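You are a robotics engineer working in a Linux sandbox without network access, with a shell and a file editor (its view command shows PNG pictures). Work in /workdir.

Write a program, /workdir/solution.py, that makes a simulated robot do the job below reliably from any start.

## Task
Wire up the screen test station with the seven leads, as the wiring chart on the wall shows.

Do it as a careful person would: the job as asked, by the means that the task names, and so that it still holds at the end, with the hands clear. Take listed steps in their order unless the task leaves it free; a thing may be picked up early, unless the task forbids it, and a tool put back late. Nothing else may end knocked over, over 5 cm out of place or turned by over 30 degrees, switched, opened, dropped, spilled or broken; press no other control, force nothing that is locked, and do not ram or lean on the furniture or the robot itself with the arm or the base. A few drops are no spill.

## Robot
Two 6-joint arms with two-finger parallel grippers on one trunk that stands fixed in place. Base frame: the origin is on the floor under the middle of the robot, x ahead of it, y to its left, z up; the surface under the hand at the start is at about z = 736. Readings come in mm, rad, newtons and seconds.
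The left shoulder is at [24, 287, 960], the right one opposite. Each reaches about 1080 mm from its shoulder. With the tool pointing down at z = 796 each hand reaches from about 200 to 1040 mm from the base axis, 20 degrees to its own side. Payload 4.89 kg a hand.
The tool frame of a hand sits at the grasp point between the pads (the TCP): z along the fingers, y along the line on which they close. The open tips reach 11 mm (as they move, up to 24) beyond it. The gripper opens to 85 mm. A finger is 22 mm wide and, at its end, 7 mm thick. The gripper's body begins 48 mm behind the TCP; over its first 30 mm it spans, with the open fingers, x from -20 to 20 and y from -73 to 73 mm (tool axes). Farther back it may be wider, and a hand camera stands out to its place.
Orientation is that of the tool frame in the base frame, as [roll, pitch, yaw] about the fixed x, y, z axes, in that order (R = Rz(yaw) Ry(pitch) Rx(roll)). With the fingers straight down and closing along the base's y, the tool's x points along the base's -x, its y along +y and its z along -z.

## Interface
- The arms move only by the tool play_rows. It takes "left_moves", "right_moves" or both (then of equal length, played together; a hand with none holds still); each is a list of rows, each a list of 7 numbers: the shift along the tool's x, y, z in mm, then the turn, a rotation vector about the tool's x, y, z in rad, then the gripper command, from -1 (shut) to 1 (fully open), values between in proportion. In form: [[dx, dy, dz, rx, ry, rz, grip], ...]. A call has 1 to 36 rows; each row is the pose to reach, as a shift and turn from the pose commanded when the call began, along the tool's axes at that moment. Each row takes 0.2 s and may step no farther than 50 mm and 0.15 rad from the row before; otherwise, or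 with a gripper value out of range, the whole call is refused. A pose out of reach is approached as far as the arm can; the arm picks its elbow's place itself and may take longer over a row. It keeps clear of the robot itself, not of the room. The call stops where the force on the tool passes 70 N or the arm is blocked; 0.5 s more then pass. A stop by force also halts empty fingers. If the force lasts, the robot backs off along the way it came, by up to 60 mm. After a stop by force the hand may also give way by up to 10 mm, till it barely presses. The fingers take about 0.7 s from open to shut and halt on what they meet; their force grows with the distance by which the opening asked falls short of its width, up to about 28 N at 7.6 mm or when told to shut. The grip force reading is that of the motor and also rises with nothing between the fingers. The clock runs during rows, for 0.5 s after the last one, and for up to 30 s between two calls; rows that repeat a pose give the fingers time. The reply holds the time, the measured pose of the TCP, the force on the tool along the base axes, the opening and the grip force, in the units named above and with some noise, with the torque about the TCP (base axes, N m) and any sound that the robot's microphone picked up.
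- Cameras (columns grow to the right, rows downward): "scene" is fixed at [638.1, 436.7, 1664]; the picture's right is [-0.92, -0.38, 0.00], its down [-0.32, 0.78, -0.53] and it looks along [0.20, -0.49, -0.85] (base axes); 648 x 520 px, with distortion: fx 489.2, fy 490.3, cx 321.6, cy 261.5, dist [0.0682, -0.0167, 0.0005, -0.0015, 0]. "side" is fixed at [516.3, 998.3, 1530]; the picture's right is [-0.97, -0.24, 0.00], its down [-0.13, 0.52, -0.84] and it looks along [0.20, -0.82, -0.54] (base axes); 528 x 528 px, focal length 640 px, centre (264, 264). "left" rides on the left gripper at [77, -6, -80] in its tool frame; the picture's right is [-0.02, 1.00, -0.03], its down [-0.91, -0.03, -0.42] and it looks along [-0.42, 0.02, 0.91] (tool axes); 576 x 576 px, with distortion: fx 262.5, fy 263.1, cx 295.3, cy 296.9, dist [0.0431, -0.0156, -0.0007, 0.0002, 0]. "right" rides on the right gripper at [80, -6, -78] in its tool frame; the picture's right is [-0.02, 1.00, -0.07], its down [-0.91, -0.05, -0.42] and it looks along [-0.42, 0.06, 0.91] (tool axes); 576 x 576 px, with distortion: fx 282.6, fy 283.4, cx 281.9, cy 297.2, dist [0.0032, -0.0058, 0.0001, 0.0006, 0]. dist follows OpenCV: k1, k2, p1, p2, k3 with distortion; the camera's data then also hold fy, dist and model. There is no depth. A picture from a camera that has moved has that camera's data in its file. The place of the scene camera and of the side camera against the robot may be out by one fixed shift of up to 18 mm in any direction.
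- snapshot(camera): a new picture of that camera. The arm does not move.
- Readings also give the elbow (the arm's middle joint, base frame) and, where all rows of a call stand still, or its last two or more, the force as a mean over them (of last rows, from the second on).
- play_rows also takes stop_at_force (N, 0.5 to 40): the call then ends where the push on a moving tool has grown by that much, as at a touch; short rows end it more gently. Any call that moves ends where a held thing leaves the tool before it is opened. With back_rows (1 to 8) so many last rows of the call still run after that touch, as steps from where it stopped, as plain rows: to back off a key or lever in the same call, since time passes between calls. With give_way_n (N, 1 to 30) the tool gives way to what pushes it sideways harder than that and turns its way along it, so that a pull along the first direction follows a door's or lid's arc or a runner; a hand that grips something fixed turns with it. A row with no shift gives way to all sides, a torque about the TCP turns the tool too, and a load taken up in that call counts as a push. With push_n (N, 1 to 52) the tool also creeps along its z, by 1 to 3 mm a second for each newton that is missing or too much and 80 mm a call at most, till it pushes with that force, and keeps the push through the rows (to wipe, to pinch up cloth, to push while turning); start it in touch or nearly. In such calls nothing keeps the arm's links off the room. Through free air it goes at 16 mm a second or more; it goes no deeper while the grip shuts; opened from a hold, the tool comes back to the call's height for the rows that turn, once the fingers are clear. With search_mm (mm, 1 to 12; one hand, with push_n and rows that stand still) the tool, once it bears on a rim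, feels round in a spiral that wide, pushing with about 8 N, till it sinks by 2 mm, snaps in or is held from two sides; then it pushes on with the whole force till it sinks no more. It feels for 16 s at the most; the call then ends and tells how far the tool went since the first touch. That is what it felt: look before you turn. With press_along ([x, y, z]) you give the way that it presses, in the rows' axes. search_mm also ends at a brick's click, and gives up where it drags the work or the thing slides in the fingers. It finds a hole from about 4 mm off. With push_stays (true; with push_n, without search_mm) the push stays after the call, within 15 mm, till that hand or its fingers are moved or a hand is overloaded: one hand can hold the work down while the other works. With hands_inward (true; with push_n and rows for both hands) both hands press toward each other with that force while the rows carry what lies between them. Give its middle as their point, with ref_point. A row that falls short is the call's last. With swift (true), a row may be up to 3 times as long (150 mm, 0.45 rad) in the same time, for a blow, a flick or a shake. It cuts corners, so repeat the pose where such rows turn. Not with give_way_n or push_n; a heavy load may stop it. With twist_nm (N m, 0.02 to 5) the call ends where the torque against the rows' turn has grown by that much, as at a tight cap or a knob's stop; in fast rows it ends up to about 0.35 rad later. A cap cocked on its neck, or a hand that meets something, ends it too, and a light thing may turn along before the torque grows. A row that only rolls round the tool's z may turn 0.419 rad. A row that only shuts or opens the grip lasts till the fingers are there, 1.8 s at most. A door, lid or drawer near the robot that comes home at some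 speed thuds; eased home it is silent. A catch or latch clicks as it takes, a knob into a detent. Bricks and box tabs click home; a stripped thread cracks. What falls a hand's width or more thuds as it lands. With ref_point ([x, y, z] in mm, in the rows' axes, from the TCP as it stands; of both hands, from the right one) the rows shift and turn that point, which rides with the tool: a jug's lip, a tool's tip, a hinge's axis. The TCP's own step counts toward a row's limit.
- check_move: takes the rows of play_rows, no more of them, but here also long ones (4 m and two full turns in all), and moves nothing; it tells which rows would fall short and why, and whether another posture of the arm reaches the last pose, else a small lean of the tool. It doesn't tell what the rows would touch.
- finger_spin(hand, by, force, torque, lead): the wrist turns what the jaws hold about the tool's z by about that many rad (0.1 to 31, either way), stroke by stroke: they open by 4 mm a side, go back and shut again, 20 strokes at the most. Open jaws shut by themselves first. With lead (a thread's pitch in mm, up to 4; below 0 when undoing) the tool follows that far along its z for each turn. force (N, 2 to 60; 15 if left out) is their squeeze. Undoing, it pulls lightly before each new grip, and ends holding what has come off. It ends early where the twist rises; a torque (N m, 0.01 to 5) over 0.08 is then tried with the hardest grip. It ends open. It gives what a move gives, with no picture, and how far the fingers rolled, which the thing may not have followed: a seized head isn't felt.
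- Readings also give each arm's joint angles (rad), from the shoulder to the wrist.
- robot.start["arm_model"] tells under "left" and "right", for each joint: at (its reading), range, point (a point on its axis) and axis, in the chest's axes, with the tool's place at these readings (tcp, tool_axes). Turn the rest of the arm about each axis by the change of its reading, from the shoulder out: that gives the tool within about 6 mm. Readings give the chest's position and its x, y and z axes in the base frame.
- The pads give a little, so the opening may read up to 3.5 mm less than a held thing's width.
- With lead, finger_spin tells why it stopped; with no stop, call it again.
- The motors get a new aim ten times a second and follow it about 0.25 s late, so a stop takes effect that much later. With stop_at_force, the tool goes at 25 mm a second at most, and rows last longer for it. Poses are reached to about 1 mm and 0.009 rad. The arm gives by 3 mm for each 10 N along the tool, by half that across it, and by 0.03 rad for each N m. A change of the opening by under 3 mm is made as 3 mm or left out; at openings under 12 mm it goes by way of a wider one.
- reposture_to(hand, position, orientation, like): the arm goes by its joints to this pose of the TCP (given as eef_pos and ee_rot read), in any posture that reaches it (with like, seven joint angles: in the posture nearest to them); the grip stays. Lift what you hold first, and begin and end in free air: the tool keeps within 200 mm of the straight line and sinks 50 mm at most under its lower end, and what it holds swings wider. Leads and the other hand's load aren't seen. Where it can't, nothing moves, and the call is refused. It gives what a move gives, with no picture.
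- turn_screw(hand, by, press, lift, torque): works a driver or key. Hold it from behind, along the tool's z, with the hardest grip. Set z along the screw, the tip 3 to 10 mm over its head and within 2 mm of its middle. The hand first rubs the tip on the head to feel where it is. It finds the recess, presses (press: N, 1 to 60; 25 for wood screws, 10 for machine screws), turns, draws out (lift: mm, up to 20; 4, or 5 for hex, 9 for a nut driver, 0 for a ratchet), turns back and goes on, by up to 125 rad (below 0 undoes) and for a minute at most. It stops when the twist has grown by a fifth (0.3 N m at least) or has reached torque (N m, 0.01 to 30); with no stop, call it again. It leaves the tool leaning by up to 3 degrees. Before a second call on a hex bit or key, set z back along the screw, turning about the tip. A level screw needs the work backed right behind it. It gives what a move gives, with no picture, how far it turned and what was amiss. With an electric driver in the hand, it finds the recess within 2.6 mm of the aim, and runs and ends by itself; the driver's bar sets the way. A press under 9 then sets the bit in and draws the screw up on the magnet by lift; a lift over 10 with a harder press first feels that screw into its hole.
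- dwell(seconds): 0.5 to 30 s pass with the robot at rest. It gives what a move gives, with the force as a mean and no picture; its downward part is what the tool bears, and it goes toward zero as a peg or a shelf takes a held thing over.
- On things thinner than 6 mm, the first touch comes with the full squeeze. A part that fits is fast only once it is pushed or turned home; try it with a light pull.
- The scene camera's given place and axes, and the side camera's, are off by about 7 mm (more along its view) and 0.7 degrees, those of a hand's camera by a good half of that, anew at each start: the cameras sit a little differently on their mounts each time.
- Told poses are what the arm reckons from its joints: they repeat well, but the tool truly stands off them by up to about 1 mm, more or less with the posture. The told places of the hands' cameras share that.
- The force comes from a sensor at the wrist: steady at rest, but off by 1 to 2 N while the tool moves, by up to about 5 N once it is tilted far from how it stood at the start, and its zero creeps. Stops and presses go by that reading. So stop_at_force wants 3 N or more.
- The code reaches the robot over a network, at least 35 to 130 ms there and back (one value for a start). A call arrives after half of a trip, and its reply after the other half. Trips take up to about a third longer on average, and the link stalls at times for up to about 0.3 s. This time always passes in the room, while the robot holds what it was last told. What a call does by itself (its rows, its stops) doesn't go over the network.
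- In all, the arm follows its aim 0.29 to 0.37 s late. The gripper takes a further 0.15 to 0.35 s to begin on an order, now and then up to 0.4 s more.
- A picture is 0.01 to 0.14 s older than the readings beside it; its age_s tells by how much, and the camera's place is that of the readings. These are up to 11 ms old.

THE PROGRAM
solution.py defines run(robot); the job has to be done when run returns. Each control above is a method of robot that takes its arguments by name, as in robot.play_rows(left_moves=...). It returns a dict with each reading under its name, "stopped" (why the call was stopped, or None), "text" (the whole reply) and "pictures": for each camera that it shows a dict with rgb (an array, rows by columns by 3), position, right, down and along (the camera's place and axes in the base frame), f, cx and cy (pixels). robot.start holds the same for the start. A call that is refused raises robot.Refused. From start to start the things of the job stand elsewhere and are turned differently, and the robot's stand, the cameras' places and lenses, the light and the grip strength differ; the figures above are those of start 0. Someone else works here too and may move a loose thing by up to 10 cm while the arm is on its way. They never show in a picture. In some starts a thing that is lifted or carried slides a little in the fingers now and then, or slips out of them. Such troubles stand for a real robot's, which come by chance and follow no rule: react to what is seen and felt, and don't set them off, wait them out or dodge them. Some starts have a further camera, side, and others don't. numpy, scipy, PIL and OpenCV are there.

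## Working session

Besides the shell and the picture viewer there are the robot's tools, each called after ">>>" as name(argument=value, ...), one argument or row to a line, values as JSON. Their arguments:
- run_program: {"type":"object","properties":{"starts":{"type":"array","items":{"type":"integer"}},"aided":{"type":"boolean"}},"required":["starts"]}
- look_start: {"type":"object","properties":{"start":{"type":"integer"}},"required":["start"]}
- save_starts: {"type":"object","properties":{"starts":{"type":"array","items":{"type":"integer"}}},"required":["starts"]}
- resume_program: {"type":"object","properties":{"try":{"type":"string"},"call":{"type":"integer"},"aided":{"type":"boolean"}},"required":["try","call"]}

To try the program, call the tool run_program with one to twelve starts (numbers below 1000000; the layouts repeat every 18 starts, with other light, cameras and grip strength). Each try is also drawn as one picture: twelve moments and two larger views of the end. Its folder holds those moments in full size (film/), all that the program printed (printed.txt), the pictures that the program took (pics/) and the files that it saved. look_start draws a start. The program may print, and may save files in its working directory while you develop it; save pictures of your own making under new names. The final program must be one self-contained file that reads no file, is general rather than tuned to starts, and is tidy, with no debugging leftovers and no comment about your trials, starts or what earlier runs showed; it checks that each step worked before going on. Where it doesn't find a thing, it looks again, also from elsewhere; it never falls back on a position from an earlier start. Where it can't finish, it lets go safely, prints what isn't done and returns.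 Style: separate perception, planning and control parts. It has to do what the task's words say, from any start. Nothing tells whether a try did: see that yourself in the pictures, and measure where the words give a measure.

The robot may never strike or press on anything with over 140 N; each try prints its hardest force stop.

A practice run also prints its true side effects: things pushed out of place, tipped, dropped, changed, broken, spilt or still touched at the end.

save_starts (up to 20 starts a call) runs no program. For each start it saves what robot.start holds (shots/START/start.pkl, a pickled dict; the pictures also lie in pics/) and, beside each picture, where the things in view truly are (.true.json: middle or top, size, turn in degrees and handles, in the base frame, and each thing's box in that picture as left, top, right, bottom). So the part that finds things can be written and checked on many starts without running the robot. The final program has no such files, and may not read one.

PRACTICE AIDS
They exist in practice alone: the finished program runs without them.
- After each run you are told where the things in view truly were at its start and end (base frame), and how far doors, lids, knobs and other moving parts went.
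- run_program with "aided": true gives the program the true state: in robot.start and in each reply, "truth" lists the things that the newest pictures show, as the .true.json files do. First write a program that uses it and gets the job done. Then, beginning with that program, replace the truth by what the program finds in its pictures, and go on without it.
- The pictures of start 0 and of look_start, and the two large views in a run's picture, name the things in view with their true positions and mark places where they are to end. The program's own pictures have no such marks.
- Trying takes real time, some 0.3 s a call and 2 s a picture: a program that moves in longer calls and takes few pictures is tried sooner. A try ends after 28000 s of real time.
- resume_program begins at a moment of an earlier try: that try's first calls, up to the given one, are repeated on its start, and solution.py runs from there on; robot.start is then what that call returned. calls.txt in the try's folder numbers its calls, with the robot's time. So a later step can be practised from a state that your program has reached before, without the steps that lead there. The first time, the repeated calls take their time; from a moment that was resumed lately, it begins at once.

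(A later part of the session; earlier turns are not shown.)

View /workdir/w/o.png

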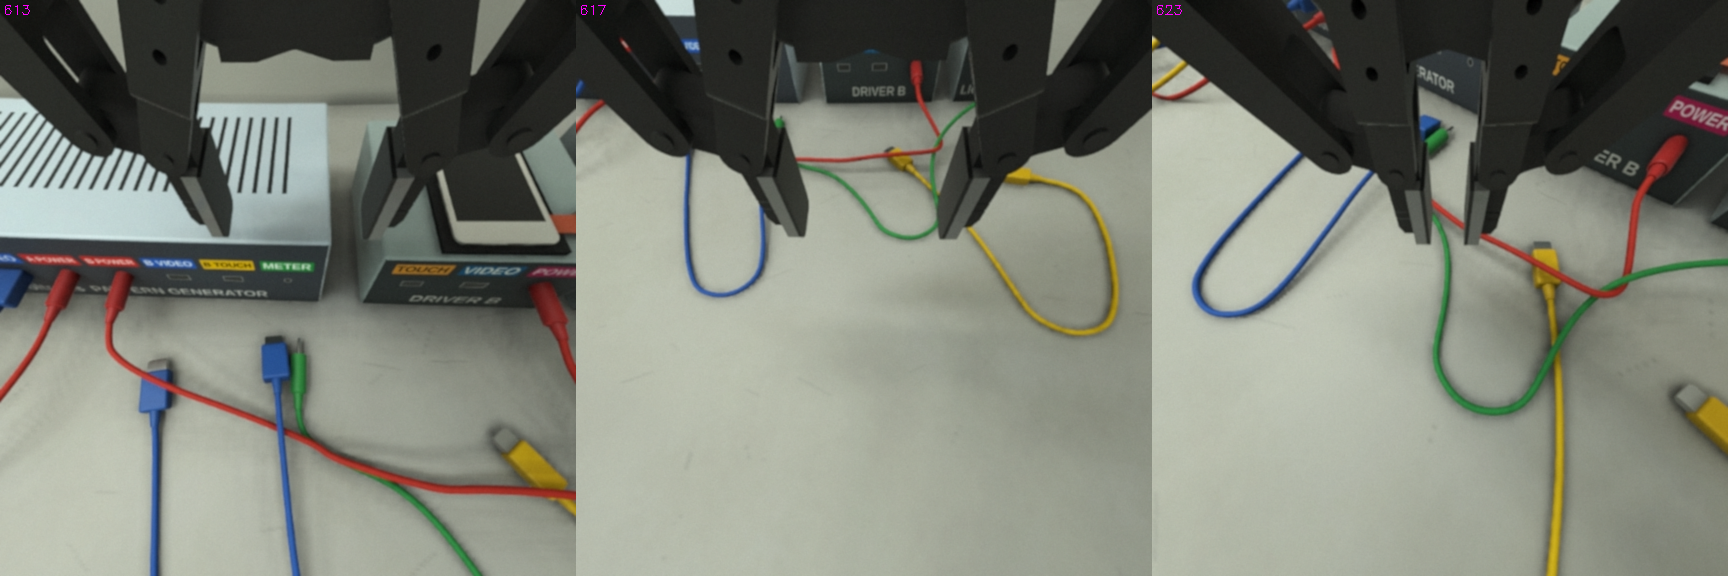

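```bash
cd /workdir && wc -l src/*.py && cat src/50_control.py
```

```text
   31 src/00_head.py
  153 src/10_geometry.py
  159 src/20_panels.py
  259 src/30_leads.py
  258 src/35_station.py
  389 src/40_planning.py
  251 src/50_control.py
  328 src/60_job.py
 1828 total


# --------------------------------------------------------------------------------------
# Control
# --------------------------------------------------------------------------------------

PINCH_FORCE = 19.0      # N; the push that a plug takes without sliding in the fingers
PRESS_FORCE = 50.0      # N; the hardest push on a plug's back


class Arm:
    """One arm with its gripper and camera. readings is shared by both arms."""

    def __init__(self, robot, hand, readings):
        self.robot, self.hand, self.readings = robot, hand, readings
        self.opening = 85.0
        self.mount = np.zeros(6)
        self.clicks = 0
        self.snagged = False
        self.eye = self.axes.T @ (self.look().position - self.position)

    @property
    def position(self):
        return np.array(self.readings[self.hand + "_eef_pos"], float)

    @property
    def axes(self):
        return Rotation.from_euler("xyz", self.readings[self.hand + "_ee_rot"]).as_matrix()

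    @property
    def force(self):
        return np.array(self.readings[self.hand + "_contact_force"], float)

    @property
    def width(self):
        return float(self.readings[self.hand + "_grip_width"])

    @property
    def holding(self):
        return self.opening == 0.0 and self.width > 1.5

    def look(self):
        picture = self.robot.snapshot(camera=self.hand)["pictures"][self.hand]
        return View(picture, self.mount, gripper_parts(self.position, self.axes, self.width))

    def play(self, steps, **options):
        """Play (shift, turn) steps in the tool's axes; returns why they stopped, or None."""
        grip = float(np.clip(self.opening / 42.5 - 1.0, -1.0, 1.0))
        rows = [[*map(float, shift), *map(float, turn), grip] for shift, turn in steps]
        reply = self.robot.play_rows(**{self.hand + "_moves": rows}, **options)
        self.readings.update(reply)
        self.clicks += any(sound in str(reply.get("heard")) for sound in ("snap", "click"))
        if reply["stopped"] or "heard" in reply["text"]: print("   >>", reply["stopped"], self.force, reply.get("heard"))  #D
        return reply["stopped"]

    def follow(self, poses, stride=40.0, rest=1, **options):
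        """Go through (position, axes) poses in straight lines, then rest for some rows."""
        origin, axes = self.position, self.axes
        path, here, turned = [], origin, axes
        for there, target in poses:
            turn = Rotation.from_matrix(turned.T @ target).as_rotvec()
            count = int(max(np.linalg.norm(there - here) / stride, np.linalg.norm(turn) / 0.12)) + 1
            path += [(here + share * (there - here), turned @ Rotation.from_rotvec(share * turn).as_matrix())
                     for share in np.arange(1, count + 1) / count]
            here, turned = there, target
        path += path[-1:] * rest
        for first in range(0, len(path), 36):
            part = path[first:first + 36]
            stopped = self.play([(axes.T @ (place - origin), Rotation.from_matrix(axes.T @ turned).as_rotvec())
                                 for place, turned in part], **options)
            if stopped:
                return stopped
            origin, axes = part[-1]
        return None

    def move(self, position, axes, **options):
        return self.follow([(np.asarray(position, float), axes)], **options)

    def shift(self, offset, **options):
        return self.move(self.position + offset, self.axes, **options)

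    def grip(self, opening):
        self.opening, self.snagged = opening, False
        return self.play([(np.zeros(3), np.zeros(3))] * 2)

    def rise(self, height, **options):
        """Draw the tool back along the fingers till the TCP is at least that high."""
        fingers = self.axes[:, 2]
        return self.shift(fingers * max(height - self.position[2], 0.0) / fingers[2], **options)

    def look_from(self, eye, axes):
        """A picture with the tool in these axes and the camera as near to eye as the arm reaches."""
        position = eye - axes @ self.eye
        outward = from_shoulder(self.hand, position, axes) * [1, 1, 0]
        self.move(position - max(overreach(self.hand, position, axes), 0) * outward / np.linalg.norm(outward), axes)
        return self.look()


def feel_table(arm, spot):
    """The table's height at a clear spot, by a light touch; None if it is not felt."""
    arm.opening = 20.0
    axes, over = tool_frame(), spot + (fingertip_reach(arm.opening) + 4) * UP
    arm.move(over + 40 * UP, axes)
    height = None
    if not arm.move(over, axes, stride=5, stop_at_force=5):
        idle = arm.force
        for _ in range(8):
            arm.shift(-1.5 * UP)
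            print("   touch", (arm.position[2] - lowest_fingertip(arm.axes, arm.width) - spot[2]).round(2), arm.force - idle)  #D
            if (arm.force - idle)[2] > 2.5:
                height = arm.position[2] - lowest_fingertip(arm.axes, arm.width)
                break
    arm.rise(spot[2] + TRAVEL_HEIGHT)
    return height


def hover(arm, grasp):
    """Bring the fingers over the place where they are to go down."""
    arm.opening, target = grasp.opening, grasp.position
    if grasp.entry is not None:
        arm.opening, target = 0.0, target + grasp.entry[1] * grasp.axes[:, 1]
    arm.follow([(target - back * grasp.axes[:, 2], grasp.axes) for back in (110, 56)], stride=30)


def part_cords(arm, grasp):
    """Come down at the entry, sweep aside what hangs over the thing to take, and open; False if that is stopped."""
    way = [(grasp.position + grasp.axes @ (grasp.entry * [1, share, 1]), grasp.axes) for share in (1, 1, 1, 0)]
    if arm.follow(way, stride=5, stop_at_force=5):
        print("! parting stopped", arm.axes.T @ (arm.position - grasp.position), grasp.entry)  #D
        return False
    arm.grip(grasp.opening)
    print("parted", grasp.entry, arm.force)  #D
    return True


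def close_on(arm, grasp):
    """Go down around a plug or its cord and pinch it; returns whether something is held."""
    arm.move(grasp.position, grasp.axes, stride=5, stop_at_force=5)
    print("down", arm.axes.T @ (arm.position - grasp.position), arm.force, "opening %.1f/%.1f" % (arm.width, grasp.opening))  #D
    if np.linalg.norm(grasp.position - arm.position) < 4.5:
        arm.grip(0.0)
    return arm.holding


def ease_off(arm):
    """Give way to whatever pulls on the hand."""
    for _ in range(4):
        if np.linalg.norm(arm.force) > 3:
            arm.shift(6 * arm.force / np.linalg.norm(arm.force), stop_at_force=5)


def carry(arm, poses):
    """Move a held lead gently, and ease off where it snags; returns whether it arrived."""
    arm.snagged = bool(arm.follow(poses, stride=15, stop_at_force=7)) and arm.holding
    if arm.readings["stopped"]: print("! carry stopped", arm.readings["stopped"][11:70], arm.force, arm.width)  #D
    if arm.snagged:
        ease_off(arm)
    return arm.holding and not arm.snagged


def lower(arm, height):
    """Bring what is held down to that height of the TCP, or till it rests on something."""
    if arm.holding:
        arm.shift(min(height - arm.position[2], 0) * UP, stride=5, stop_at_force=4)


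def let_go(arm, obstacles, height):
    """Open, so widely that no springy cord stays in the fingers, and rise gently till none can hang on them;
    shake off a cord that catches."""
    def open_to(widest):
        least = max(arm.width + 8 * arm.holding, 13.0)
        arm.grip(next((opening for opening in np.arange(widest, least, -4)
                       if not hand_hits(obstacles, arm.position, arm.axes, opening)), least))

    def leave(force):
        if arm.rise(max(height - 45, arm.position[2] + 20), stride=15, stop_at_force=force):
            return False
        open_to(60.0)
        return not arm.shift(max(height + 65 - arm.position[2], 20) * UP, stride=15, stop_at_force=force)

    open_to(max(arm.width + 12, 26.0))
    for opening in (13.0, 45.0, 13.0, 60.0) * 2:
        if leave(5):
            return
        print("! caught", arm.force, arm.position)  #D
        pull = arm.force * [1, 1, 0]
        ease_off(arm)
        arm.grip(13.0)
        open_to(opening)
        arm.shift(20 * pull / max(np.linalg.norm(pull), 1.0), stop_at_force=4)
    leave(35)


def relax(arm, idle):
    """Take the load off a plug that is held in its socket; idle is the force reading without load."""
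    for _ in range(7):
        load = arm.force - idle
        if np.linalg.norm(load) > 3.5:
            arm.shift(load * min(0.2, 6 / np.linalg.norm(load)), rest=0)


def push_in(arm, held, seat):
    """Push a pinched plug along its socket till it clicks or the pinch takes no more; feel for the
    opening if it meets the rim. Returns whether the plug has gone in, if only part of the way."""
    idle, clicks, searches, extra = arm.force, arm.clicks, 2, 2
    for _ in range(50):
        error = seat.axes.T @ (seat.tip - held.carried(arm.position, arm.axes).tip)
        push, *sideways = seat.axes.T @ (idle - arm.force)
        clicked = arm.clicks > clicks
        inside = clicked or error[0] < held.size[2] - 2.5
        print("   push", -error, seat.axes.T @ (arm.force - idle), arm.width, clicked)  #D
        extra -= clicked
        if push > 11 and searches and not inside:
            searches -= 1
            arm.play([(np.zeros(3), np.zeros(3))] * 5, push_n=16, search_mm=5,
                     press_along=[float(part) for part in arm.axes.T @ seat.axes[:, 0]])
            print("searched", held.colour, [l for l in arm.readings["text"].splitlines() if "first touch" in l])  #D
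        elif extra < 0 or push > PINCH_FORCE or error[0] < -1.5 or not arm.holding:
            break
        else:
            steer = -0.1 * beyond(sideways, 3.0)
            if error[0] > held.size[2] + 1.5 and push < 2:
                steer = 0.6 * error[1:]
            arm.shift(seat.axes @ [1.5 if push < 14 else 1.0, *steer], rest=0)
    relax(arm, idle)
    print("   rest", seat.axes.T @ (held.carried(arm.position, arm.axes).tip - seat.tip), seat.axes.T @ (arm.force - idle))  #D
    if arm.clicks == clicks: print("! no click", held.colour, error, round(push))  #D
    return inside


def press_home(arm, plug, seat, clicked):
    """Straighten a plug that sticks in its socket, held just behind its body, and push on its back till it
    clicks. The hand is kept on the socket's axis, and rocks the plug if it jams. A plug that has clicked
    before and has only been nudged gets a lighter push."""
    held, idle, clicks = plug.seen_from(arm.position, arm.axes), arm.force, arm.clicks
    home, axes = tool_pose(held, seat)
    arm.move(home - plug.gap_to(seat) * seat.axes[:, 0], axes, stride=2, stop_at_force=12)
    most, aims = PRESS_FORCE, [(0, 0), (0, 1.5), (0, -1.5), (1.5, 0), (-1.5, 0), (0, 3), (0, -3)]
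    if clicked and plug.gap_to(seat) < 2.5:
        most, aims = 0.6 * PRESS_FORCE, aims[:1]
    for _ in range(45):
        error, push = seat.axes.T @ (home - arm.position), (idle - arm.force) @ seat.axes[:, 0]
        print("   push", -error, seat.axes.T @ (arm.force - idle), arm.width, arm.clicks > clicks)  #D
        if push > most:
            del aims[0]
        if arm.clicks > clicks or not aims or error[0] < -8 or not arm.holding:
            break
        arm.shift(seat.axes @ [1.5 * (push <= most), *0.8 * (error[1:] + aims[0])], rest=0)
    relax(arm, idle)
    print("   rest", seat.axes.T @ (arm.position - home), seat.axes.T @ (arm.force - idle))  #D
    print("! pressed", arm.clicks > clicks, -error, round(push), arm.width)  #D
```

```bash
cd /workdir && cat src/60_job.py
```

```text
# --------------------------------------------------------------------------------------
# The job
# --------------------------------------------------------------------------------------

PANELS_OF = {"left": ("driver A", "pattern generator"), "right": ("pattern generator", "driver B", "light meter")}
MOST_STEPS = 80
MOST_PRESSES = 3


class Job:
    def __init__(self, robot):
        readings = dict(robot.start)
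        self.arms = {hand: Arm(robot, hand, readings) for hand in HANDS}
        self.station = None
        self.ends = None
        self.views = []

    def stand_clear(self, arm):
        arm.opening = 20.0
        arm.move([450.0, side_of(arm.hand) * 290.0, 1040.0], tool_frame())

    def measure_panels(self, arm):
        """Find the panels on a hand's side and measure them with its camera; None if that fails."""
        side, views = side_of(arm.hand), []
        for x, lean, least in ((620, 25, 3), (540, 30, 2), (690, 25, 0)):
            views += [arm.look_from(np.array([x, side * y, 990.0]), tool_frame(0, lean)) for y in (310, 170, 30)]
            panels = find_panels(views, PANELS_OF[arm.hand])
            if panels:
                outer = panels["driver A" if side > 0 else "light meter"].point(0)
                inner = panels["pattern generator"].point(3 + side)
                views += [arm.look_from(*pose) for pose in panel_poses(arm.hand, outer, inner)]
                arm.rise(950.0)
                sightings = calibrate(views, panels)
                print("sightings", sightings)  #D
                if min(sightings) >= least and sum(sightings) >= 40:
                    return panels
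                arm.mount[:] = 0.0
        return None

    def find_station(self):
        panels = {}
        for hand, arm in self.arms.items():
            panels[hand] = self.measure_panels(arm)
            self.stand_clear(arm)
        if all(panels.values()):
            self.station = Station(panels)

    def feel_table(self):
        points, room, _ = table_map(self.views, self.station)
        for hand, arm in self.arms.items():
            wish = self.station.point(-110, side_of(hand) * 150)
            score = 20 * np.minimum(room, 30) - np.linalg.norm(points - wish, axis=-1)
            height = feel_table(arm, np.append(points.reshape(-1, 3)[score.argmax(), :2], self.station.origin[2]))
            print("table", hand, height, self.station.origin[2])  #D
            if height is not None and abs(height - self.station.origin[2]) < 2.5:
                self.station.table[hand] = height
            self.stand_clear(arm)

    def inspect(self, sockets):
        """Look closely at how the plugs sit in these sockets; one that has come out is a loose end again."""
        station = self.station
        for hand, arm in self.arms.items():
            own = [socket for socket in sockets if side_of(hand) * (station.lane(socket) + SOCKET_PITCH / 2) > 0]
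            views = [arm.look_from(*pose) for pose in inspection_poses(station, hand, own)] if own else []
            for socket in own:
                socket.misfit = seating_error(station.seat(socket, hand), views)
                if not socket.done: print("! doubts", str(socket), round(socket.misfit, 1))  #D
                if np.isinf(socket.misfit):
                    socket.filled = False
                    self.ends.append(End(socket.lead, station.seat(socket)))

    def survey(self):
        """Look over the sockets and the table, from other places too while a loose end is missing.
        Once all plugs are in, each is inspected."""
        station = self.station
        for round_ in range(3):
            self.views = [arm.look_from(*pose) for arm in sorted(self.arms.values(), key=lambda arm: arm.position[2])
                          for pose in survey_poses(station, arm.hand, round_)]
            if round_ == 0:
                self.inspect([socket for socket in station.sockets
                              if socket.filled and not (self.ends and looks_filled(station.seat(socket), self.views))])
            plugs = [plug for plug in find_loose_plugs(self.views, station, list(COLOURS))
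                     if plug.quality > 0.62 - 0.06 * round_]
            if self.ends is None:
                self.ends = name_ends(plugs, self.views, station)
            track_ends(self.ends, plugs)
            print("FILLED", "".join(str(int(s.filled)) for s in station.sockets))  #D
            print("survey", len(plugs), " ".join("%s%s(%d,%d,%d|%d)" % (e.lead[0][0], e.lead[1][0], *station.local(e.plug.centre)[:2], e.plug.angles[0], 100 * e.plug.quality * e.seen) for e in self.ends), "extra", [(p.colour, station.local(p.centre)[:2], round(p.quality, 2)) for p in plugs if all(e.plug is not p for e in self.ends)])  #D
            if all(end.seen for end in self.ends):
                return

    def mate(self, end):
        """The plug at the other end of a lead."""
        others = [other.plug for other in self.ends if other.lead == end.lead and other is not end]
        others += [self.station.seat(twin) for twin in self.station.sockets_of(end.lead) if twin.filled]
        return others[0]

    def study(self, arm, end):
        """Look closely at a loose end, and along its cord if it is hard to take. Returns the views,
        its plug (or None) and the best grasp (or None)."""
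        station = self.station
        views = [arm.look_from(*pose) for pose in close_poses(station, arm.hand, end.plug)]
        plug, showing = measure_plug(end.plug, views, station)
        if plug is None:
            print("! no plug", end.lead)  #D
            return views, None, None
        if len(showing) < 3: print("! blocked view")  #D
        others = [other.plug for other in self.ends
                  if other.seen and other is not end and np.linalg.norm((other.plug.centre - plug.centre)[:2]) > 8]
        grasp = plan_grasp(plug, views, station, arm.hand, end, others)
        if grasp is None or not grasp.firm or grasp.cost > 10:
            mate = self.mate(end)
            more = [arm.look_from(*pose) for pose in cord_poses(station, arm.hand, plug, mate)]
            grasp = plan_grasp(plug, views + more, station, arm.hand, end, others, mate)
        print("plug" if grasp else "! no grasp", station.local(plug.centre), plug.angles, round(plug.quality, 2), *(("hold", grasp.hold.along, grasp.firm, round(grasp.cost, 1), grasp.entry) if grasp else ()))  #D
        return showing, plug, grasp

    def follow_drift(self, arm, plug, grasp):
        """Keep the open fingers over a thing that the parted cords drag along. Returns the moved plug and
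        grasp, and whether the thing lets itself be caught up with."""
        for round_ in range(3):
            hold = grasp.hold
            drift = find_drift(hold.marks, hold.heading, 0 if hold.on_cord else 16, plug.colour, arm.look())
            moved = grasp.carried(*drift)
            print("drift", grasp.axes.T @ (moved.position - grasp.position), round(np.degrees(np.arcsin(drift[1][1, 0]))))  #D
            if (np.abs((moved.hold.marks - hold.marks) @ grasp.axes[:, :2] / [5, 1.8]).max() < 1
                    or hand_hits(self.station.obstacles(), moved.position, moved.axes, moved.opening)):
                break
            if round_ and abs((moved.position - grasp.position) @ grasp.axes[:, 1]) > 7:
                return plug, grasp, False
            plug, grasp = plug.carried(*drift), moved
            arm.move(grasp.position + grasp.entry[2] * grasp.axes[:, 2], grasp.axes, stride=5, stop_at_force=5)
        return plug, grasp, True

    def take(self, arm, end, views, plug, grasp):
        """Pick up a loose end; returns its plug in the tool's frame (or None) and whether it sits firmly."""
        end.overlaid = is_overlaid(plug, views) or grasp.entry is not None or not grasp.firm
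        hover(arm, grasp)
        view = arm.look()
        if not grasp.hold.on_cord and coverage(plug, [view]) < min(coverage(plug, views) - 0.3, 0.55):
            print("! moved", end.lead, coverage(plug, [view]))  #D
            return None, False
        plug = settle_plug(plug, views + [view], self.station.table[arm.hand])
        planned, clear = grasp.position, grasp.entry is None or part_cords(arm, grasp)
        if clear and grasp.entry is not None:
            plug, grasp, clear = self.follow_drift(arm, plug, grasp)
        if not (clear and close_on(arm, grasp)):
            print("! missed", end.lead, grasp.hold.along, arm.width)  #D
            end.failed_holds.append(grasp.hold.along)
            end.drags += bool(np.linalg.norm(grasp.position - planned) > 7)
            return None, False
        held = plug.seen_from(arm.position, arm.axes)
        firm = grasp.firm and abs(arm.width - plug.size[0]) < 1.5
        print("held", held.centre, "width %.1f/%.1f" % (arm.width, plug.size[0]), firm)  #D
        if grasp.cost > 11 or firm != grasp.firm: print("! rough", end.lead, grasp.hold.along, round(grasp.cost, 1), arm.width)  #D
        if firm:
            pitch = np.degrees(np.arcsin(-held.axes[2, 0]))
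            held = replace(held, centre=held.centre * [1, 0, 1], axes=tool_frame() @ frame(0, pitch))
        return held, firm

    def lift(self, arm, held, end):
        """Draw a held plug out from under what may lie over it and raise it, or straight up if that snags.
        Returns whether it came free."""
        station, plug = self.station, held.carried(arm.position, arm.axes)
        out = np.minimum(-35.0 * frame(plug.angles[0])[:, 0], [0, 35, 0]) * (end.overlaid and plug.axes[0, 0] > -0.4)
        end.overlaid = False
        if any(np.linalg.norm((seated.centre - plug.along(10))[:2]) < 45 for seated in station.seated()):
            out -= max(station.local(plug.tip + out)[0] + 50, 0) * station.axes[:, 0]
        ahead, _, height = station.local(plug.centre + out)
        up = out + arm.axes[:, 2] * (CARRY_HEIGHT - height) / arm.axes[2, 2]
        back = up - max(ahead + 60, 0) * station.axes[:, 0]
        ways = [[(arm.position + shift, arm.axes) for shift in way] for way in
                ((3 * UP, out + 4 * UP, up, back), (up - out, up - out + 70 * UP, back + 70 * UP, back))]
        return any(arm.holding and carry(arm, way) for way in ways)

    def plug_in(self, arm, held, end, socket):
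        """Bring a firmly held plug from the table into its socket; returns whether it is in."""
        seat = self.station.seat(socket, arm.hand)
        first = plug_in_hand(held, arm.look(), arm.position, arm.axes)
        held = replace(held, centre=held.along(beyond((first.centre - held.centre) @ held.axes[:, 0], 1.0)))
        position, axes = tool_pose(held, seat)
        before = -(held.size[2] + 5) * seat.axes[:, 0]
        over = (CARRY_HEIGHT - SOCKET_HEIGHT) * UP - 55 * seat.axes[:, 0]
        way = [(position + shift, axes) for shift in (over, (over + before) / 2 * [1, 1, 0], before)]
        if held.centre[0] > 1.5: print("! too far forward", held.centre)  #D
        if held.centre[0] > 1.5 or not (self.lift(arm, held, end) and carry(arm, way)):
            return False
        view = arm.look()
        now = plug_in_hand(held, view, arm.position, arm.axes)
        print("inhand", first.tip - held.tip, round(first.quality, 2), now.tip - held.tip, round(now.quality, 2), arm.width)  #D
        slide = (now.centre - first.centre) @ held.axes[:, 0]
        if abs(slide) > 3.2: print("! slid", str(socket), now.tip - first.tip)  #D
        held = replace(held, centre=held.along(beyond(slide, 3.0)))
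        if abs(slide) > 8 or cord_on_tip(held.carried(arm.position, arm.axes), view):
            return False
        arm.move(position + before, axes)
        if push_in(arm, held, seat):
            return True
        carry(arm, [(arm.position + before, arm.axes)])
        return False

    def draw_out(self, arm, grasp, end):
        """Pull on a held cord till its plug has come out from under the other leads."""
        position = plan_pull(self.station, self.views, arm.hand, grasp, self.mate(end).centre)
        carry(arm, [(np.append(arm.position[:2], position[2]), grasp.axes), (position, grasp.axes)])
        lower(arm, self.station.origin[2] + 32)

    def put_down(self, arm, held, end, socket):
        """Lay a held plug where it can be taken well."""
        self.lift(arm, held, end)
        if not arm.holding:
            return
        plug, anchor = held.carried(arm.position, arm.axes), self.mate(end).centre
        end.bad_places.append(end.plug.centre)
        position, axes = plan_put_down(self.station, self.views, arm.hand, held, plug, end, anchor, socket)
        end.bad_places.append(held.carried(position, axes).centre)
        over = np.append(position[:2], arm.position[2]), axes
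        if carry(arm, [over]) and plug.is_rolled:
            if end.tippings:
                print("! twist", end.tippings)  #D
                carry(arm, [plan_twist(self.station, *over, end, anchor)])
                carry(arm, [over])
            end.tippings += 1
        lower(arm, position[2])

    def attempt(self, end, socket):
        """Plug one end in, or else lay it where the next attempt has it easier.
        An end that proves hard to take is left for a moment, since its mate may be easier."""
        station, obstacles = self.station, self.station.obstacles()
        arm = self.arms[best_hand(station, end.plug, socket)]
        print("STEP", end.lead, station.local(end.plug.centre), "->", socket.device, arm.hand)  #D
        views, plug, grasp = self.study(arm, end)
        known, end.hardship = end.hardship, grasp.cost if grasp else 30.0
        if end.hardship > known + 4 and sum(other.seen and other.lead == end.lead for other in self.ends) > 1:
            print("deferred")  #D
            return
        end.tries, clicks = end.tries + 1, arm.clicks
        if grasp is None:
            return
        held, firm = self.take(arm, end, views, plug, grasp)
        if (firm and arm.hand in station.hands(socket) and stretch(arm.hand, station.seat(socket)) < 10
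                and self.plug_in(arm, held, end, socket)):
            socket.filled, socket.misfit, socket.presses = True, 0.0, 0
            self.ends.remove(end)
        elif held:
            snagged = arm.snagged
            if grasp.hold.is_far:
                self.draw_out(arm, grasp, end)
            elif arm.holding:
                self.put_down(arm, held, end, socket)
            end.plug, end.hardship = held.carried(arm.position, arm.axes), 0.0
            end.note_move(grasp.hold, snagged or arm.snagged)
        let_go(arm, obstacles, station.origin[2] + TRAVEL_HEIGHT)
        socket.clicked = arm.clicks > clicks

    def press(self, socket):
        """Push a plug home that is only part of the way in."""
        station = self.station
        arm = self.arms[best_hand(station, station.seat(socket), socket)]
        print("! STEP press", str(socket), arm.hand)  #D
        seat, clicks = station.seat(socket, arm.hand), arm.clicks
        socket.misfit, socket.presses = 0.0, socket.presses + 1
        plug = measure_stuck_plug(seat, [arm.look_from(*pose) for pose in close_poses(station, arm.hand, seat)])
        print("! stuck", seat.axes.T @ (plug.along(13.5) - seat.along(13.5)), plug.angles - seat.angles, round(plug.quality, 2))  #D
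        grasp = grasp_behind(plug)
        hover(arm, grasp)
        if close_on(arm, grasp):
            press_home(arm, plug, seat, socket.clicked)
        let_go(arm, station.obstacles(but=socket), station.origin[2] + TRAVEL_HEIGHT)
        if arm.clicks > clicks:
            socket.clicked, socket.presses = True, 0

    def step(self):
        """Do the next thing that is due; returns False if nothing is."""
        stuck = [socket for socket in self.unfinished() if socket.filled and socket.presses < MOST_PRESSES]
        if stuck:
            self.press(stuck[0])
        elif any(end.seen for end in self.ends):
            self.attempt(*next_step(self.station, self.ends))
        else:
            return False
        return True

    def unfinished(self):
        return [socket for socket in self.station.sockets if not socket.done]

    def work(self):
        for arm in self.arms.values():
            self.stand_clear(arm)
        self.find_station()
        if self.station is None:
            return
        print("EXACT", ({h: a.mount.tolist() for h, a in self.arms.items()}, {h: {n: (p.middle.tolist(), float(p.yaw), float(p.scale)) for n, p in P.items()} for h, P in self.station.panels.items()}))  #D
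        self.survey()
        self.feel_table()
        for _ in range(MOST_STEPS):
            if not self.step():
                print("! steps", _)  #D
                return
            self.survey()

    def withdraw(self):
        """Lay down whatever is held, and take the hands away."""
        for arm in self.arms.values():
            if self.station is not None:
                lower(arm, self.station.origin[2] + 28)
                let_go(arm, self.station.obstacles(), self.station.origin[2] + TRAVEL_HEIGHT)
            self.stand_clear(arm)

    def report(self):
        if self.station is None:
            print("Not done: the station's sockets were not found, so no lead is plugged in.")
        elif self.unfinished():
            print("Not done:", "; ".join(map(str, self.unfinished())))
        else:
            print("All seven leads are plugged in as the chart shows.")


def run(robot):
    job = Job(robot)
    try:
        job.work()
    except robot.Refused as refusal:
        print("Stopped, because the robot refused a call:", refusal)
        job.withdraw()
    job.report()
```

```bash
cd /workdir && cat src/00_head.py src/10_geometry.py src/20_panels.py
```

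```text
"""Wire up the screen test station: seven leads, fourteen plugs, each pushed in till it clicks.

Parts: geometry, perception (panels, leads), planning, control, and the job itself.
Lengths are in mm, angles in degrees unless named otherwise, points in the base frame.
"""
import functools
import itertools
from dataclasses import dataclass, field, replace

import cv2
import numpy as np
from scipy import ndimage, optimize
from scipy.spatial.transform import Rotation

HANDS = ("left", "right")
UP = np.array([0.0, 0.0, 1.0])

# With the table balanced to white: each colour's range of hues, its saturation on a lead,
# and its chroma on a label in the shade.
COLOURS = {"red": (-44, 24), "yellow": (24, 68), "green": (96, 172), "blue": (184, 260)}
LEAD_SATURATION = {"red": 0.68, "yellow": 0.76, "green": 0.56, "blue": 0.67}
LABEL_CHROMA = {"red": 0.18, "yellow": 0.25, "green": 0.1, "blue": 0.2}

# The wiring chart: each device's sockets from left to right. Equal entries share a lead.
CHART = {
    "driver A": (("red", "A"), ("blue", "A"), ("yellow", "A")),
    "pattern generator": (("yellow", "A"), ("blue", "A"), ("red", "A"), ("red", "B"),
                          ("blue", "B"), ("yellow", "B"), ("green", "meter")),
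    "driver B": (("yellow", "B"), ("blue", "B"), ("red", "B")),
    "light meter": (("green", "meter"),),
}


# --------------------------------------------------------------------------------------
# Geometry
# --------------------------------------------------------------------------------------

WRIST_LENGTH = 242.0    # from the TCP back to the wrist


def frame(yaw=0.0, pitch=0.0, roll=0.0):
    """Axes whose x heads along yaw and rises by pitch, rolled about that x."""
    return Rotation.from_euler("ZYX", [yaw, -pitch, roll], degrees=True).as_matrix()


def tool_frame(yaw=0.0, pitch=0.0, roll=0.0):
    """Tool axes with the fingers down, leaning forward by pitch, and the camera behind."""
    return frame(yaw, pitch, roll) @ np.diag([-1.0, 1.0, -1.0])


def yaw_of(tool_axes):
    return np.degrees(np.arctan2(-tool_axes[0, 1], tool_axes[1, 1]))


def wrap(angle):
    return (angle + 180.0) % 360.0 - 180.0


def ramp(value, low, high):
    return np.clip((value - low) / (high - low), 0.0, 1.0)


def beyond(value, margin):
    """The part of a value that lies outside plus or minus margin."""
    return value - np.clip(value, -margin, margin)


def lattice(origin, row_axis, rows, column_axis, columns):
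    """A plane of points, rows by columns."""
    return (np.asarray(origin, float) + np.multiply.outer(rows, row_axis)[:, None]
            + np.multiply.outer(columns, column_axis)[None])


def span(half, cell=1.0):
    """Evenly spaced offsets from -half to half."""
    return np.arange(-round(half / cell), round(half / cell) + 1) * cell


def hull_distance(corners, points):
    """How far 2D points lie outside the convex hull of the corners; negative inside."""
    hull = corners[cv2.convexHull(corners.astype(np.float32), returnPoints=False).ravel()]
    edges = np.roll(hull, -1, axis=0) - hull
    normals = edges[:, ::-1] * [1, -1] / np.maximum(np.linalg.norm(edges, axis=1, keepdims=True), 1e-9)
    return (points @ normals.T - np.sum(normals * hull, axis=1)).max(axis=-1)


def fingertip_reach(opening):
    """How far the fingertips stand beyond the TCP."""
    return 24.3 - 13.3 * (opening / 85.0) ** 2.6


def side_of(hand):
    return 1.0 if hand == "left" else -1.0


def from_shoulder(hand, position, axes):
    """Where the wrist stands from the arm's first axis, for a pose of the tool."""
    return position - WRIST_LENGTH * axes[:, 2] - [60.0, 420.0 * side_of(hand), 960.0]


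def overreach(hand, position, axes):
    """How far poses of the tool lie beyond the arm's easy reach; negative within it."""
    x, y, z = np.moveaxis(from_shoulder(hand, position, axes), -1, 0)
    out = np.sqrt(np.maximum(x * x + y * y - 134.0 ** 2, 0.0))
    return np.hypot(out + 100.0 * axes[2, 2], z - 100.0 * axes[0, 2]) - 790.0


def gripper_parts(position, axes, opening):
    """Corner points of convex shapes that cover the pads, the fingers' links and the body."""
    end, gap = fingertip_reach(opening), opening / 2
    pad = [(11.3, gap, end), (11.3, gap + 8, end), (11.3, gap, end - 38), (14, gap + 22, end - 38)]
    links = [(14, gap + 3, end - 34), (16, gap + 45, end - 34), (20, gap + 1, end - 45),
             (20, 5, -75), (20, 80, -75), (20, 80, -45)]
    body = [(20, -1, -52), (20, 40, -52), (38, -1, -100), (38, 40, -100)]
    return [position + np.array([(edge * x, side * y, z) for x, y, z in part for edge in (-1, 1)]) @ axes.T
            for part in (pad, links, body) for side in (-1, 1)]


class View:
    """A hand camera's picture, balanced to a white table, with its lens and pose.

    mount is the camera's correction (shift, then rotation vector, in its own axes). All
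    views of one camera share that array, so calibrating it corrects them all. gripper lists
    the corner points of the convex parts that hide some of the picture.
    """

    def __init__(self, picture, mount, gripper=()):
        self.mount = mount
        self.told_position = np.array(picture["position"], float)
        self.told_axes = np.column_stack([picture[key] for key in ("right", "down", "along")])
        self.focal = np.array([picture["f"], picture.get("fy", picture["f"])], float)
        self.centre = np.array([picture["cx"], picture["cy"]], float) - 0.5
        self.distortion = np.array(picture.get("dist", np.zeros(5)), float)
        rgb = np.asarray(picture["rgb"], np.float32)
        some = rgb[::4, ::4].reshape(-1, 3)
        high, low = some.max(axis=1), some.min(axis=1)
        grey = (high >= np.percentile(high, 55)) & (high - low < 0.3 * high)
        self.rgb = rgb / np.maximum(np.median(some[grey] if grey.any() else some, axis=0), 1.0)
        self.hue, saturation, self.value = cv2.split(cv2.cvtColor(self.rgb, cv2.COLOR_RGB2HSV))
        self.chroma = saturation * self.value
        purity = self.chroma / (self.value + 0.02)
        self.masks = {colour: self.has_hue(colour) * ramp(purity / pure, 0.25, 0.8)
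                      for colour, pure in LEAD_SATURATION.items()}
        self.coloured = np.minimum(sum(self.masks.values()), 1.0)
        self.clear = np.ones_like(self.value)
        for corners in gripper:
            self.blank(self.clear, corners)
        self.busy = np.maximum(self.coloured, ramp(self.value, 0.55, 0.4))

    @property
    def position(self):
        return self.told_position + self.told_axes @ self.mount[:3]

    @property
    def axes(self):
        return self.told_axes @ cv2.Rodrigues(np.radians(self.mount[3:]))[0]

    def has_hue(self, colour):
        low, high = COLOURS[colour]
        return ramp(np.abs(wrap(self.hue - (low + high) / 2)) - (high - low) / 2, 4, -4)

    def label_mask(self, colour):
        return self.has_hue(colour) * ramp(self.chroma / LABEL_CHROMA[colour], 0.4, 1.0)

    def project(self, points):
        """Pixels (column, row) of points; far outside the picture for those not in front."""
        local = (np.asarray(points, float) - self.position) @ self.axes
        depth = np.maximum(local[..., 2], 1e-3)
        x, y = np.clip(local[..., 0] / depth, -3, 3), np.clip(local[..., 1] / depth, -3, 3)
        k1, k2, p1, p2, k3 = self.distortion
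        r = np.minimum(x * x + y * y, 2.6)
        scale = 1 + r * (k1 + r * (k2 + r * k3))
        bent = np.stack([x * scale + 2 * p1 * x * y + p2 * (r + 2 * x * x),
                         y * scale + 2 * p2 * x * y + p1 * (r + 2 * y * y)], axis=-1)
        return bent * self.focal + self.centre

    def blank(self, image, corners):
        """Zero the image where the convex solid with these corners appears."""
        cv2.fillConvexPoly(image, cv2.convexHull(np.rint(self.project(corners)).astype(np.int32)), 0.0)

    def sample(self, image, points):
        """The image's values at a plane of points; zero outside the picture."""
        pixels = self.project(points).astype(np.float32)
        return cv2.remap(np.asarray(image, np.float32), pixels, None, cv2.INTER_LINEAR)


# --------------------------------------------------------------------------------------
# Perception: the devices' front panels
# --------------------------------------------------------------------------------------

SOCKET_PITCH = 40.0
LABEL_SIZE = (35.2, 11.0)
LABEL_RISE = 18.0


@dataclass(eq=False)
class Panel:
    """A device's front: the middle of its row of sockets, the heading into it, its scale."""
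    name: str
    middle: np.ndarray
    yaw: float
    scale: float = 1.0

    def point(self, index, left=0.0, up=0.0):
        """A place on the panel, given from a socket."""
        across = ((len(CHART[self.name]) - 1) / 2 - index) * SOCKET_PITCH + left
        return self.middle + self.scale * (across * frame(self.yaw)[:, 1] + up * UP)


def label_volume(views, xs, ys, zs):
    """For each colour, the log of how much each place looks like a label on a dark panel."""
    total = np.zeros((len(zs), len(xs), len(ys), len(COLOURS) + 1), np.float32)
    below = int(round(LABEL_SIZE[1] / (zs[1] - zs[0])))
    for view in views:
        dark = ramp(view.value, 0.7, 0.5) * ramp(view.chroma, 0.2, 0.09)
        image = np.dstack([*map(view.label_mask, COLOURS), np.ones_like(dark), dark])
        seen = np.array([view.sample(image, lattice(z * UP, [1, 0, 0], xs, [0, 1, 0], ys)) for z in zs])
        seen[below:, ..., :-2] *= seen[:-below, ..., -1:]
        total[below:] += seen[below:, ..., :-1]
    mean = total[..., :-1] / np.maximum(total[..., -1:], 2.0)
    mean = ndimage.uniform_filter(mean ** 2, (3, 1, int(LABEL_SIZE[0] / (ys[1] - ys[0])) | 1, 1))
    return dict(zip(COLOURS, np.moveaxis(np.log(mean + 0.01), -1, 0)))


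def find_panels(views, names):
    """Rough panels by name, from the chart's label colours; None if one is not seen."""
    step = 4.0
    xs, ys, zs = np.arange(660, 1040, step), np.arange(-620, 560, step), np.arange(745, 860, 3.0)
    volume = label_volume(views, xs, ys, zs)

    def best(name, yaws, allowed):
        found = (0.0, None)
        for yaw in yaws:
            blank = Panel(name, np.zeros(3), yaw)
            score = allowed * np.exp(np.mean([
                np.roll(volume[colour], -np.rint(blank.point(index)[:2] / step).astype(int), (1, 2))
                for index, (colour, _) in enumerate(CHART[name])], axis=0))
            k, i, j = np.unravel_index(score.argmax(), score.shape)
            if score.max() > max(found[0], 0.08):
                found = (score.max(), Panel(name, np.array([xs[i], ys[j], zs[k] - LABEL_RISE]), yaw))
        print(name, round(float(found[0]), 2), found[1])  #D
        return found[1]

    def beside(panel, index, side):
        offset = (lattice(np.zeros(3), [1, 0, 0], xs, [0, 1, 0], ys) - panel.point(index)) @ frame(panel.yaw)
        level = np.abs(zs - LABEL_RISE - panel.middle[2])[:, None, None] < 1
        return level & (np.abs(offset[..., 0]) < 30) & (np.abs(side * offset[..., 1] - 130) < 80)

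    panels = {"pattern generator": best("pattern generator", np.arange(-16, 17, 2.0), True)}
    for name, neighbour, side in (("driver A", "pattern generator", 1),
                                  ("driver B", "pattern generator", -1), ("light meter", "driver B", -1)):
        known = panels.get(neighbour)
        if name in names and known is not None:
            end = 0 if side > 0 else len(CHART[neighbour]) - 1
            panels[name] = best(name, [known.yaw], beside(known, end, side))
    return {name: panels[name] for name in names} if all(panels.get(name) for name in names) else None


SOCKET_RIMS = {"red": (7.0, 7.0), "yellow": (13.6, 6.2), "green": (5.0, 5.0), "blue": (15.6, 6.2)}


def panel_patch(view, image, panel, index, up, half_size, cell):
    """The image as seen squarely on a panel, around a place above a socket."""
    lefts, ups = (span(half, cell) for half in half_size)
    return view.sample(image, lattice(panel.point(index, 0, up), UP * panel.scale, ups,
                                      frame(panel.yaw)[:, 1] * panel.scale, lefts))


def mark_template(colour, mark, cell):
    """What a socket's label or its bright rim looks like."""
    width, height = LABEL_SIZE if mark == "label" else SOCKET_RIMS[colour]
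    left, up = np.meshgrid(span(width / 2 + 2.6, cell), span(height / 2 + 2.6, cell))
    if width == height:
        outside = np.hypot(left, up) - width / 2
    else:
        outside = np.maximum(np.abs(left) - width / 2, np.abs(up) - height / 2)
    shape = ramp(outside, 0.8, -0.8) if mark == "label" else np.exp(-0.5 * (outside / 0.6) ** 2)
    return shape.astype(np.float32)


def locate_mark(view, panel, index, mark, reach):
    """The pixel of a label's or socket's middle, sought within reach of its place, or None."""
    colour = CHART[panel.name][index][0]
    cell, up, least = (0.5, LABEL_RISE, 0.6) if mark == "label" else (0.2, 0.0, 0.45)
    template = mark_template(colour, mark, cell)
    half_size = np.array(template.shape[::-1]) // 2 * cell + reach
    image = view.label_mask(colour) if mark == "label" else view.value
    patch = panel_patch(view, image, panel, index, up, half_size, cell)
    patch[::2, ::2] += 0.01     # a faint grain, so that a blank area matches nothing
    scores = cv2.matchTemplate(patch, template, cv2.TM_CCOEFF_NORMED)
    row, column = np.unravel_index(scores.argmax(), scores.shape)
    if scores.max() < least or not (0 < row < len(scores) - 1 and 0 < column < scores.shape[1] - 1):
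        return None

    def peak(line, at):
        before, top, after = line[at - 1:at + 2]
        return (at - (len(line) - 1) / 2 + (before - after) / min(2 * (before - 2 * top + after), -1e-9)) * cell

    left, up = peak(scores[row], column), up + peak(scores[:, column], row)
    ends = view.project([panel.point(index, left + side * (half_size[0] - reach), up) for side in (-1, 1)])
    if ends.min() < 0 or ends.max() > len(view.value) - 1:
        return None
    return view.project(panel.point(index, left, up))


def calibrate(views, panels):
    """Refine the panels and the camera's mount together; returns how often each showed a socket."""
    panels = list(panels.values())
    mount = views[0].mount

    def adopt(values):
        mount[:] = values[:6]
        for panel, own in zip(panels, values[7:].reshape(-1, 4)):
            panel.middle, panel.yaw, panel.scale = own[:3].copy(), own[3], values[6]

    def errors(values, sightings):
        adopt(values)
        heights, yaws = values[9::4], values[10::4]
        parts = [0.3 * mount / [4, 4, 6, 0.5, 0.5, 0.5], 0.2 * np.diff(heights), 0.3 * np.diff(yaws)]
        for view, marks in sightings:
            points = [panel.point(index, 0, up) for panel, index, up, _ in marks]
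            parts.append((view.project(points) - [pixel for *_, pixel in marks]).ravel())
        return np.concatenate(parts)

    for mark, reach in (("label", 20.0), ("label", 8.0), ("socket", 3.0), ("socket", 1.6)):
        sightings = []
        for view in views:
            marks = []
            for panel in panels:
                for index in range(len(CHART[panel.name])):
                    sight = panel.point(index) - view.position
                    squareness = sight @ frame(panel.yaw)[:, 0] / (sight @ sight)
                    if squareness * view.focal[0] > (0.35 if mark == "label" else 0.5):
                        pixel = locate_mark(view, panel, index, mark, reach)
                        if pixel is not None:
                            marks.append((panel, index, LABEL_RISE * (mark == "label"), pixel))
            sightings += [(view, marks)] if marks else []
        values = np.concatenate([mount, [panels[0].scale], *([*panel.middle, panel.yaw] for panel in panels)])
        fit = optimize.least_squares(errors, values, args=(sightings,), loss="soft_l1", x_scale="jac",
                                     f_scale=1.0 if mark == "label" else 0.3, max_nfev=40)
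        adopt(fit.x)
    print("calib", len(fit.fun) // 2, "rms", np.sqrt(np.mean(fit.fun ** 2)).round(2), np.median(np.abs(fit.fun)).round(2), mount, round(panels[0].scale, 3), [(p.middle, round(p.yaw, 2)) for p in panels])  #D
    return [sum(seen is panel for _, marks in sightings for seen, *_ in marks) for panel in panels]
```

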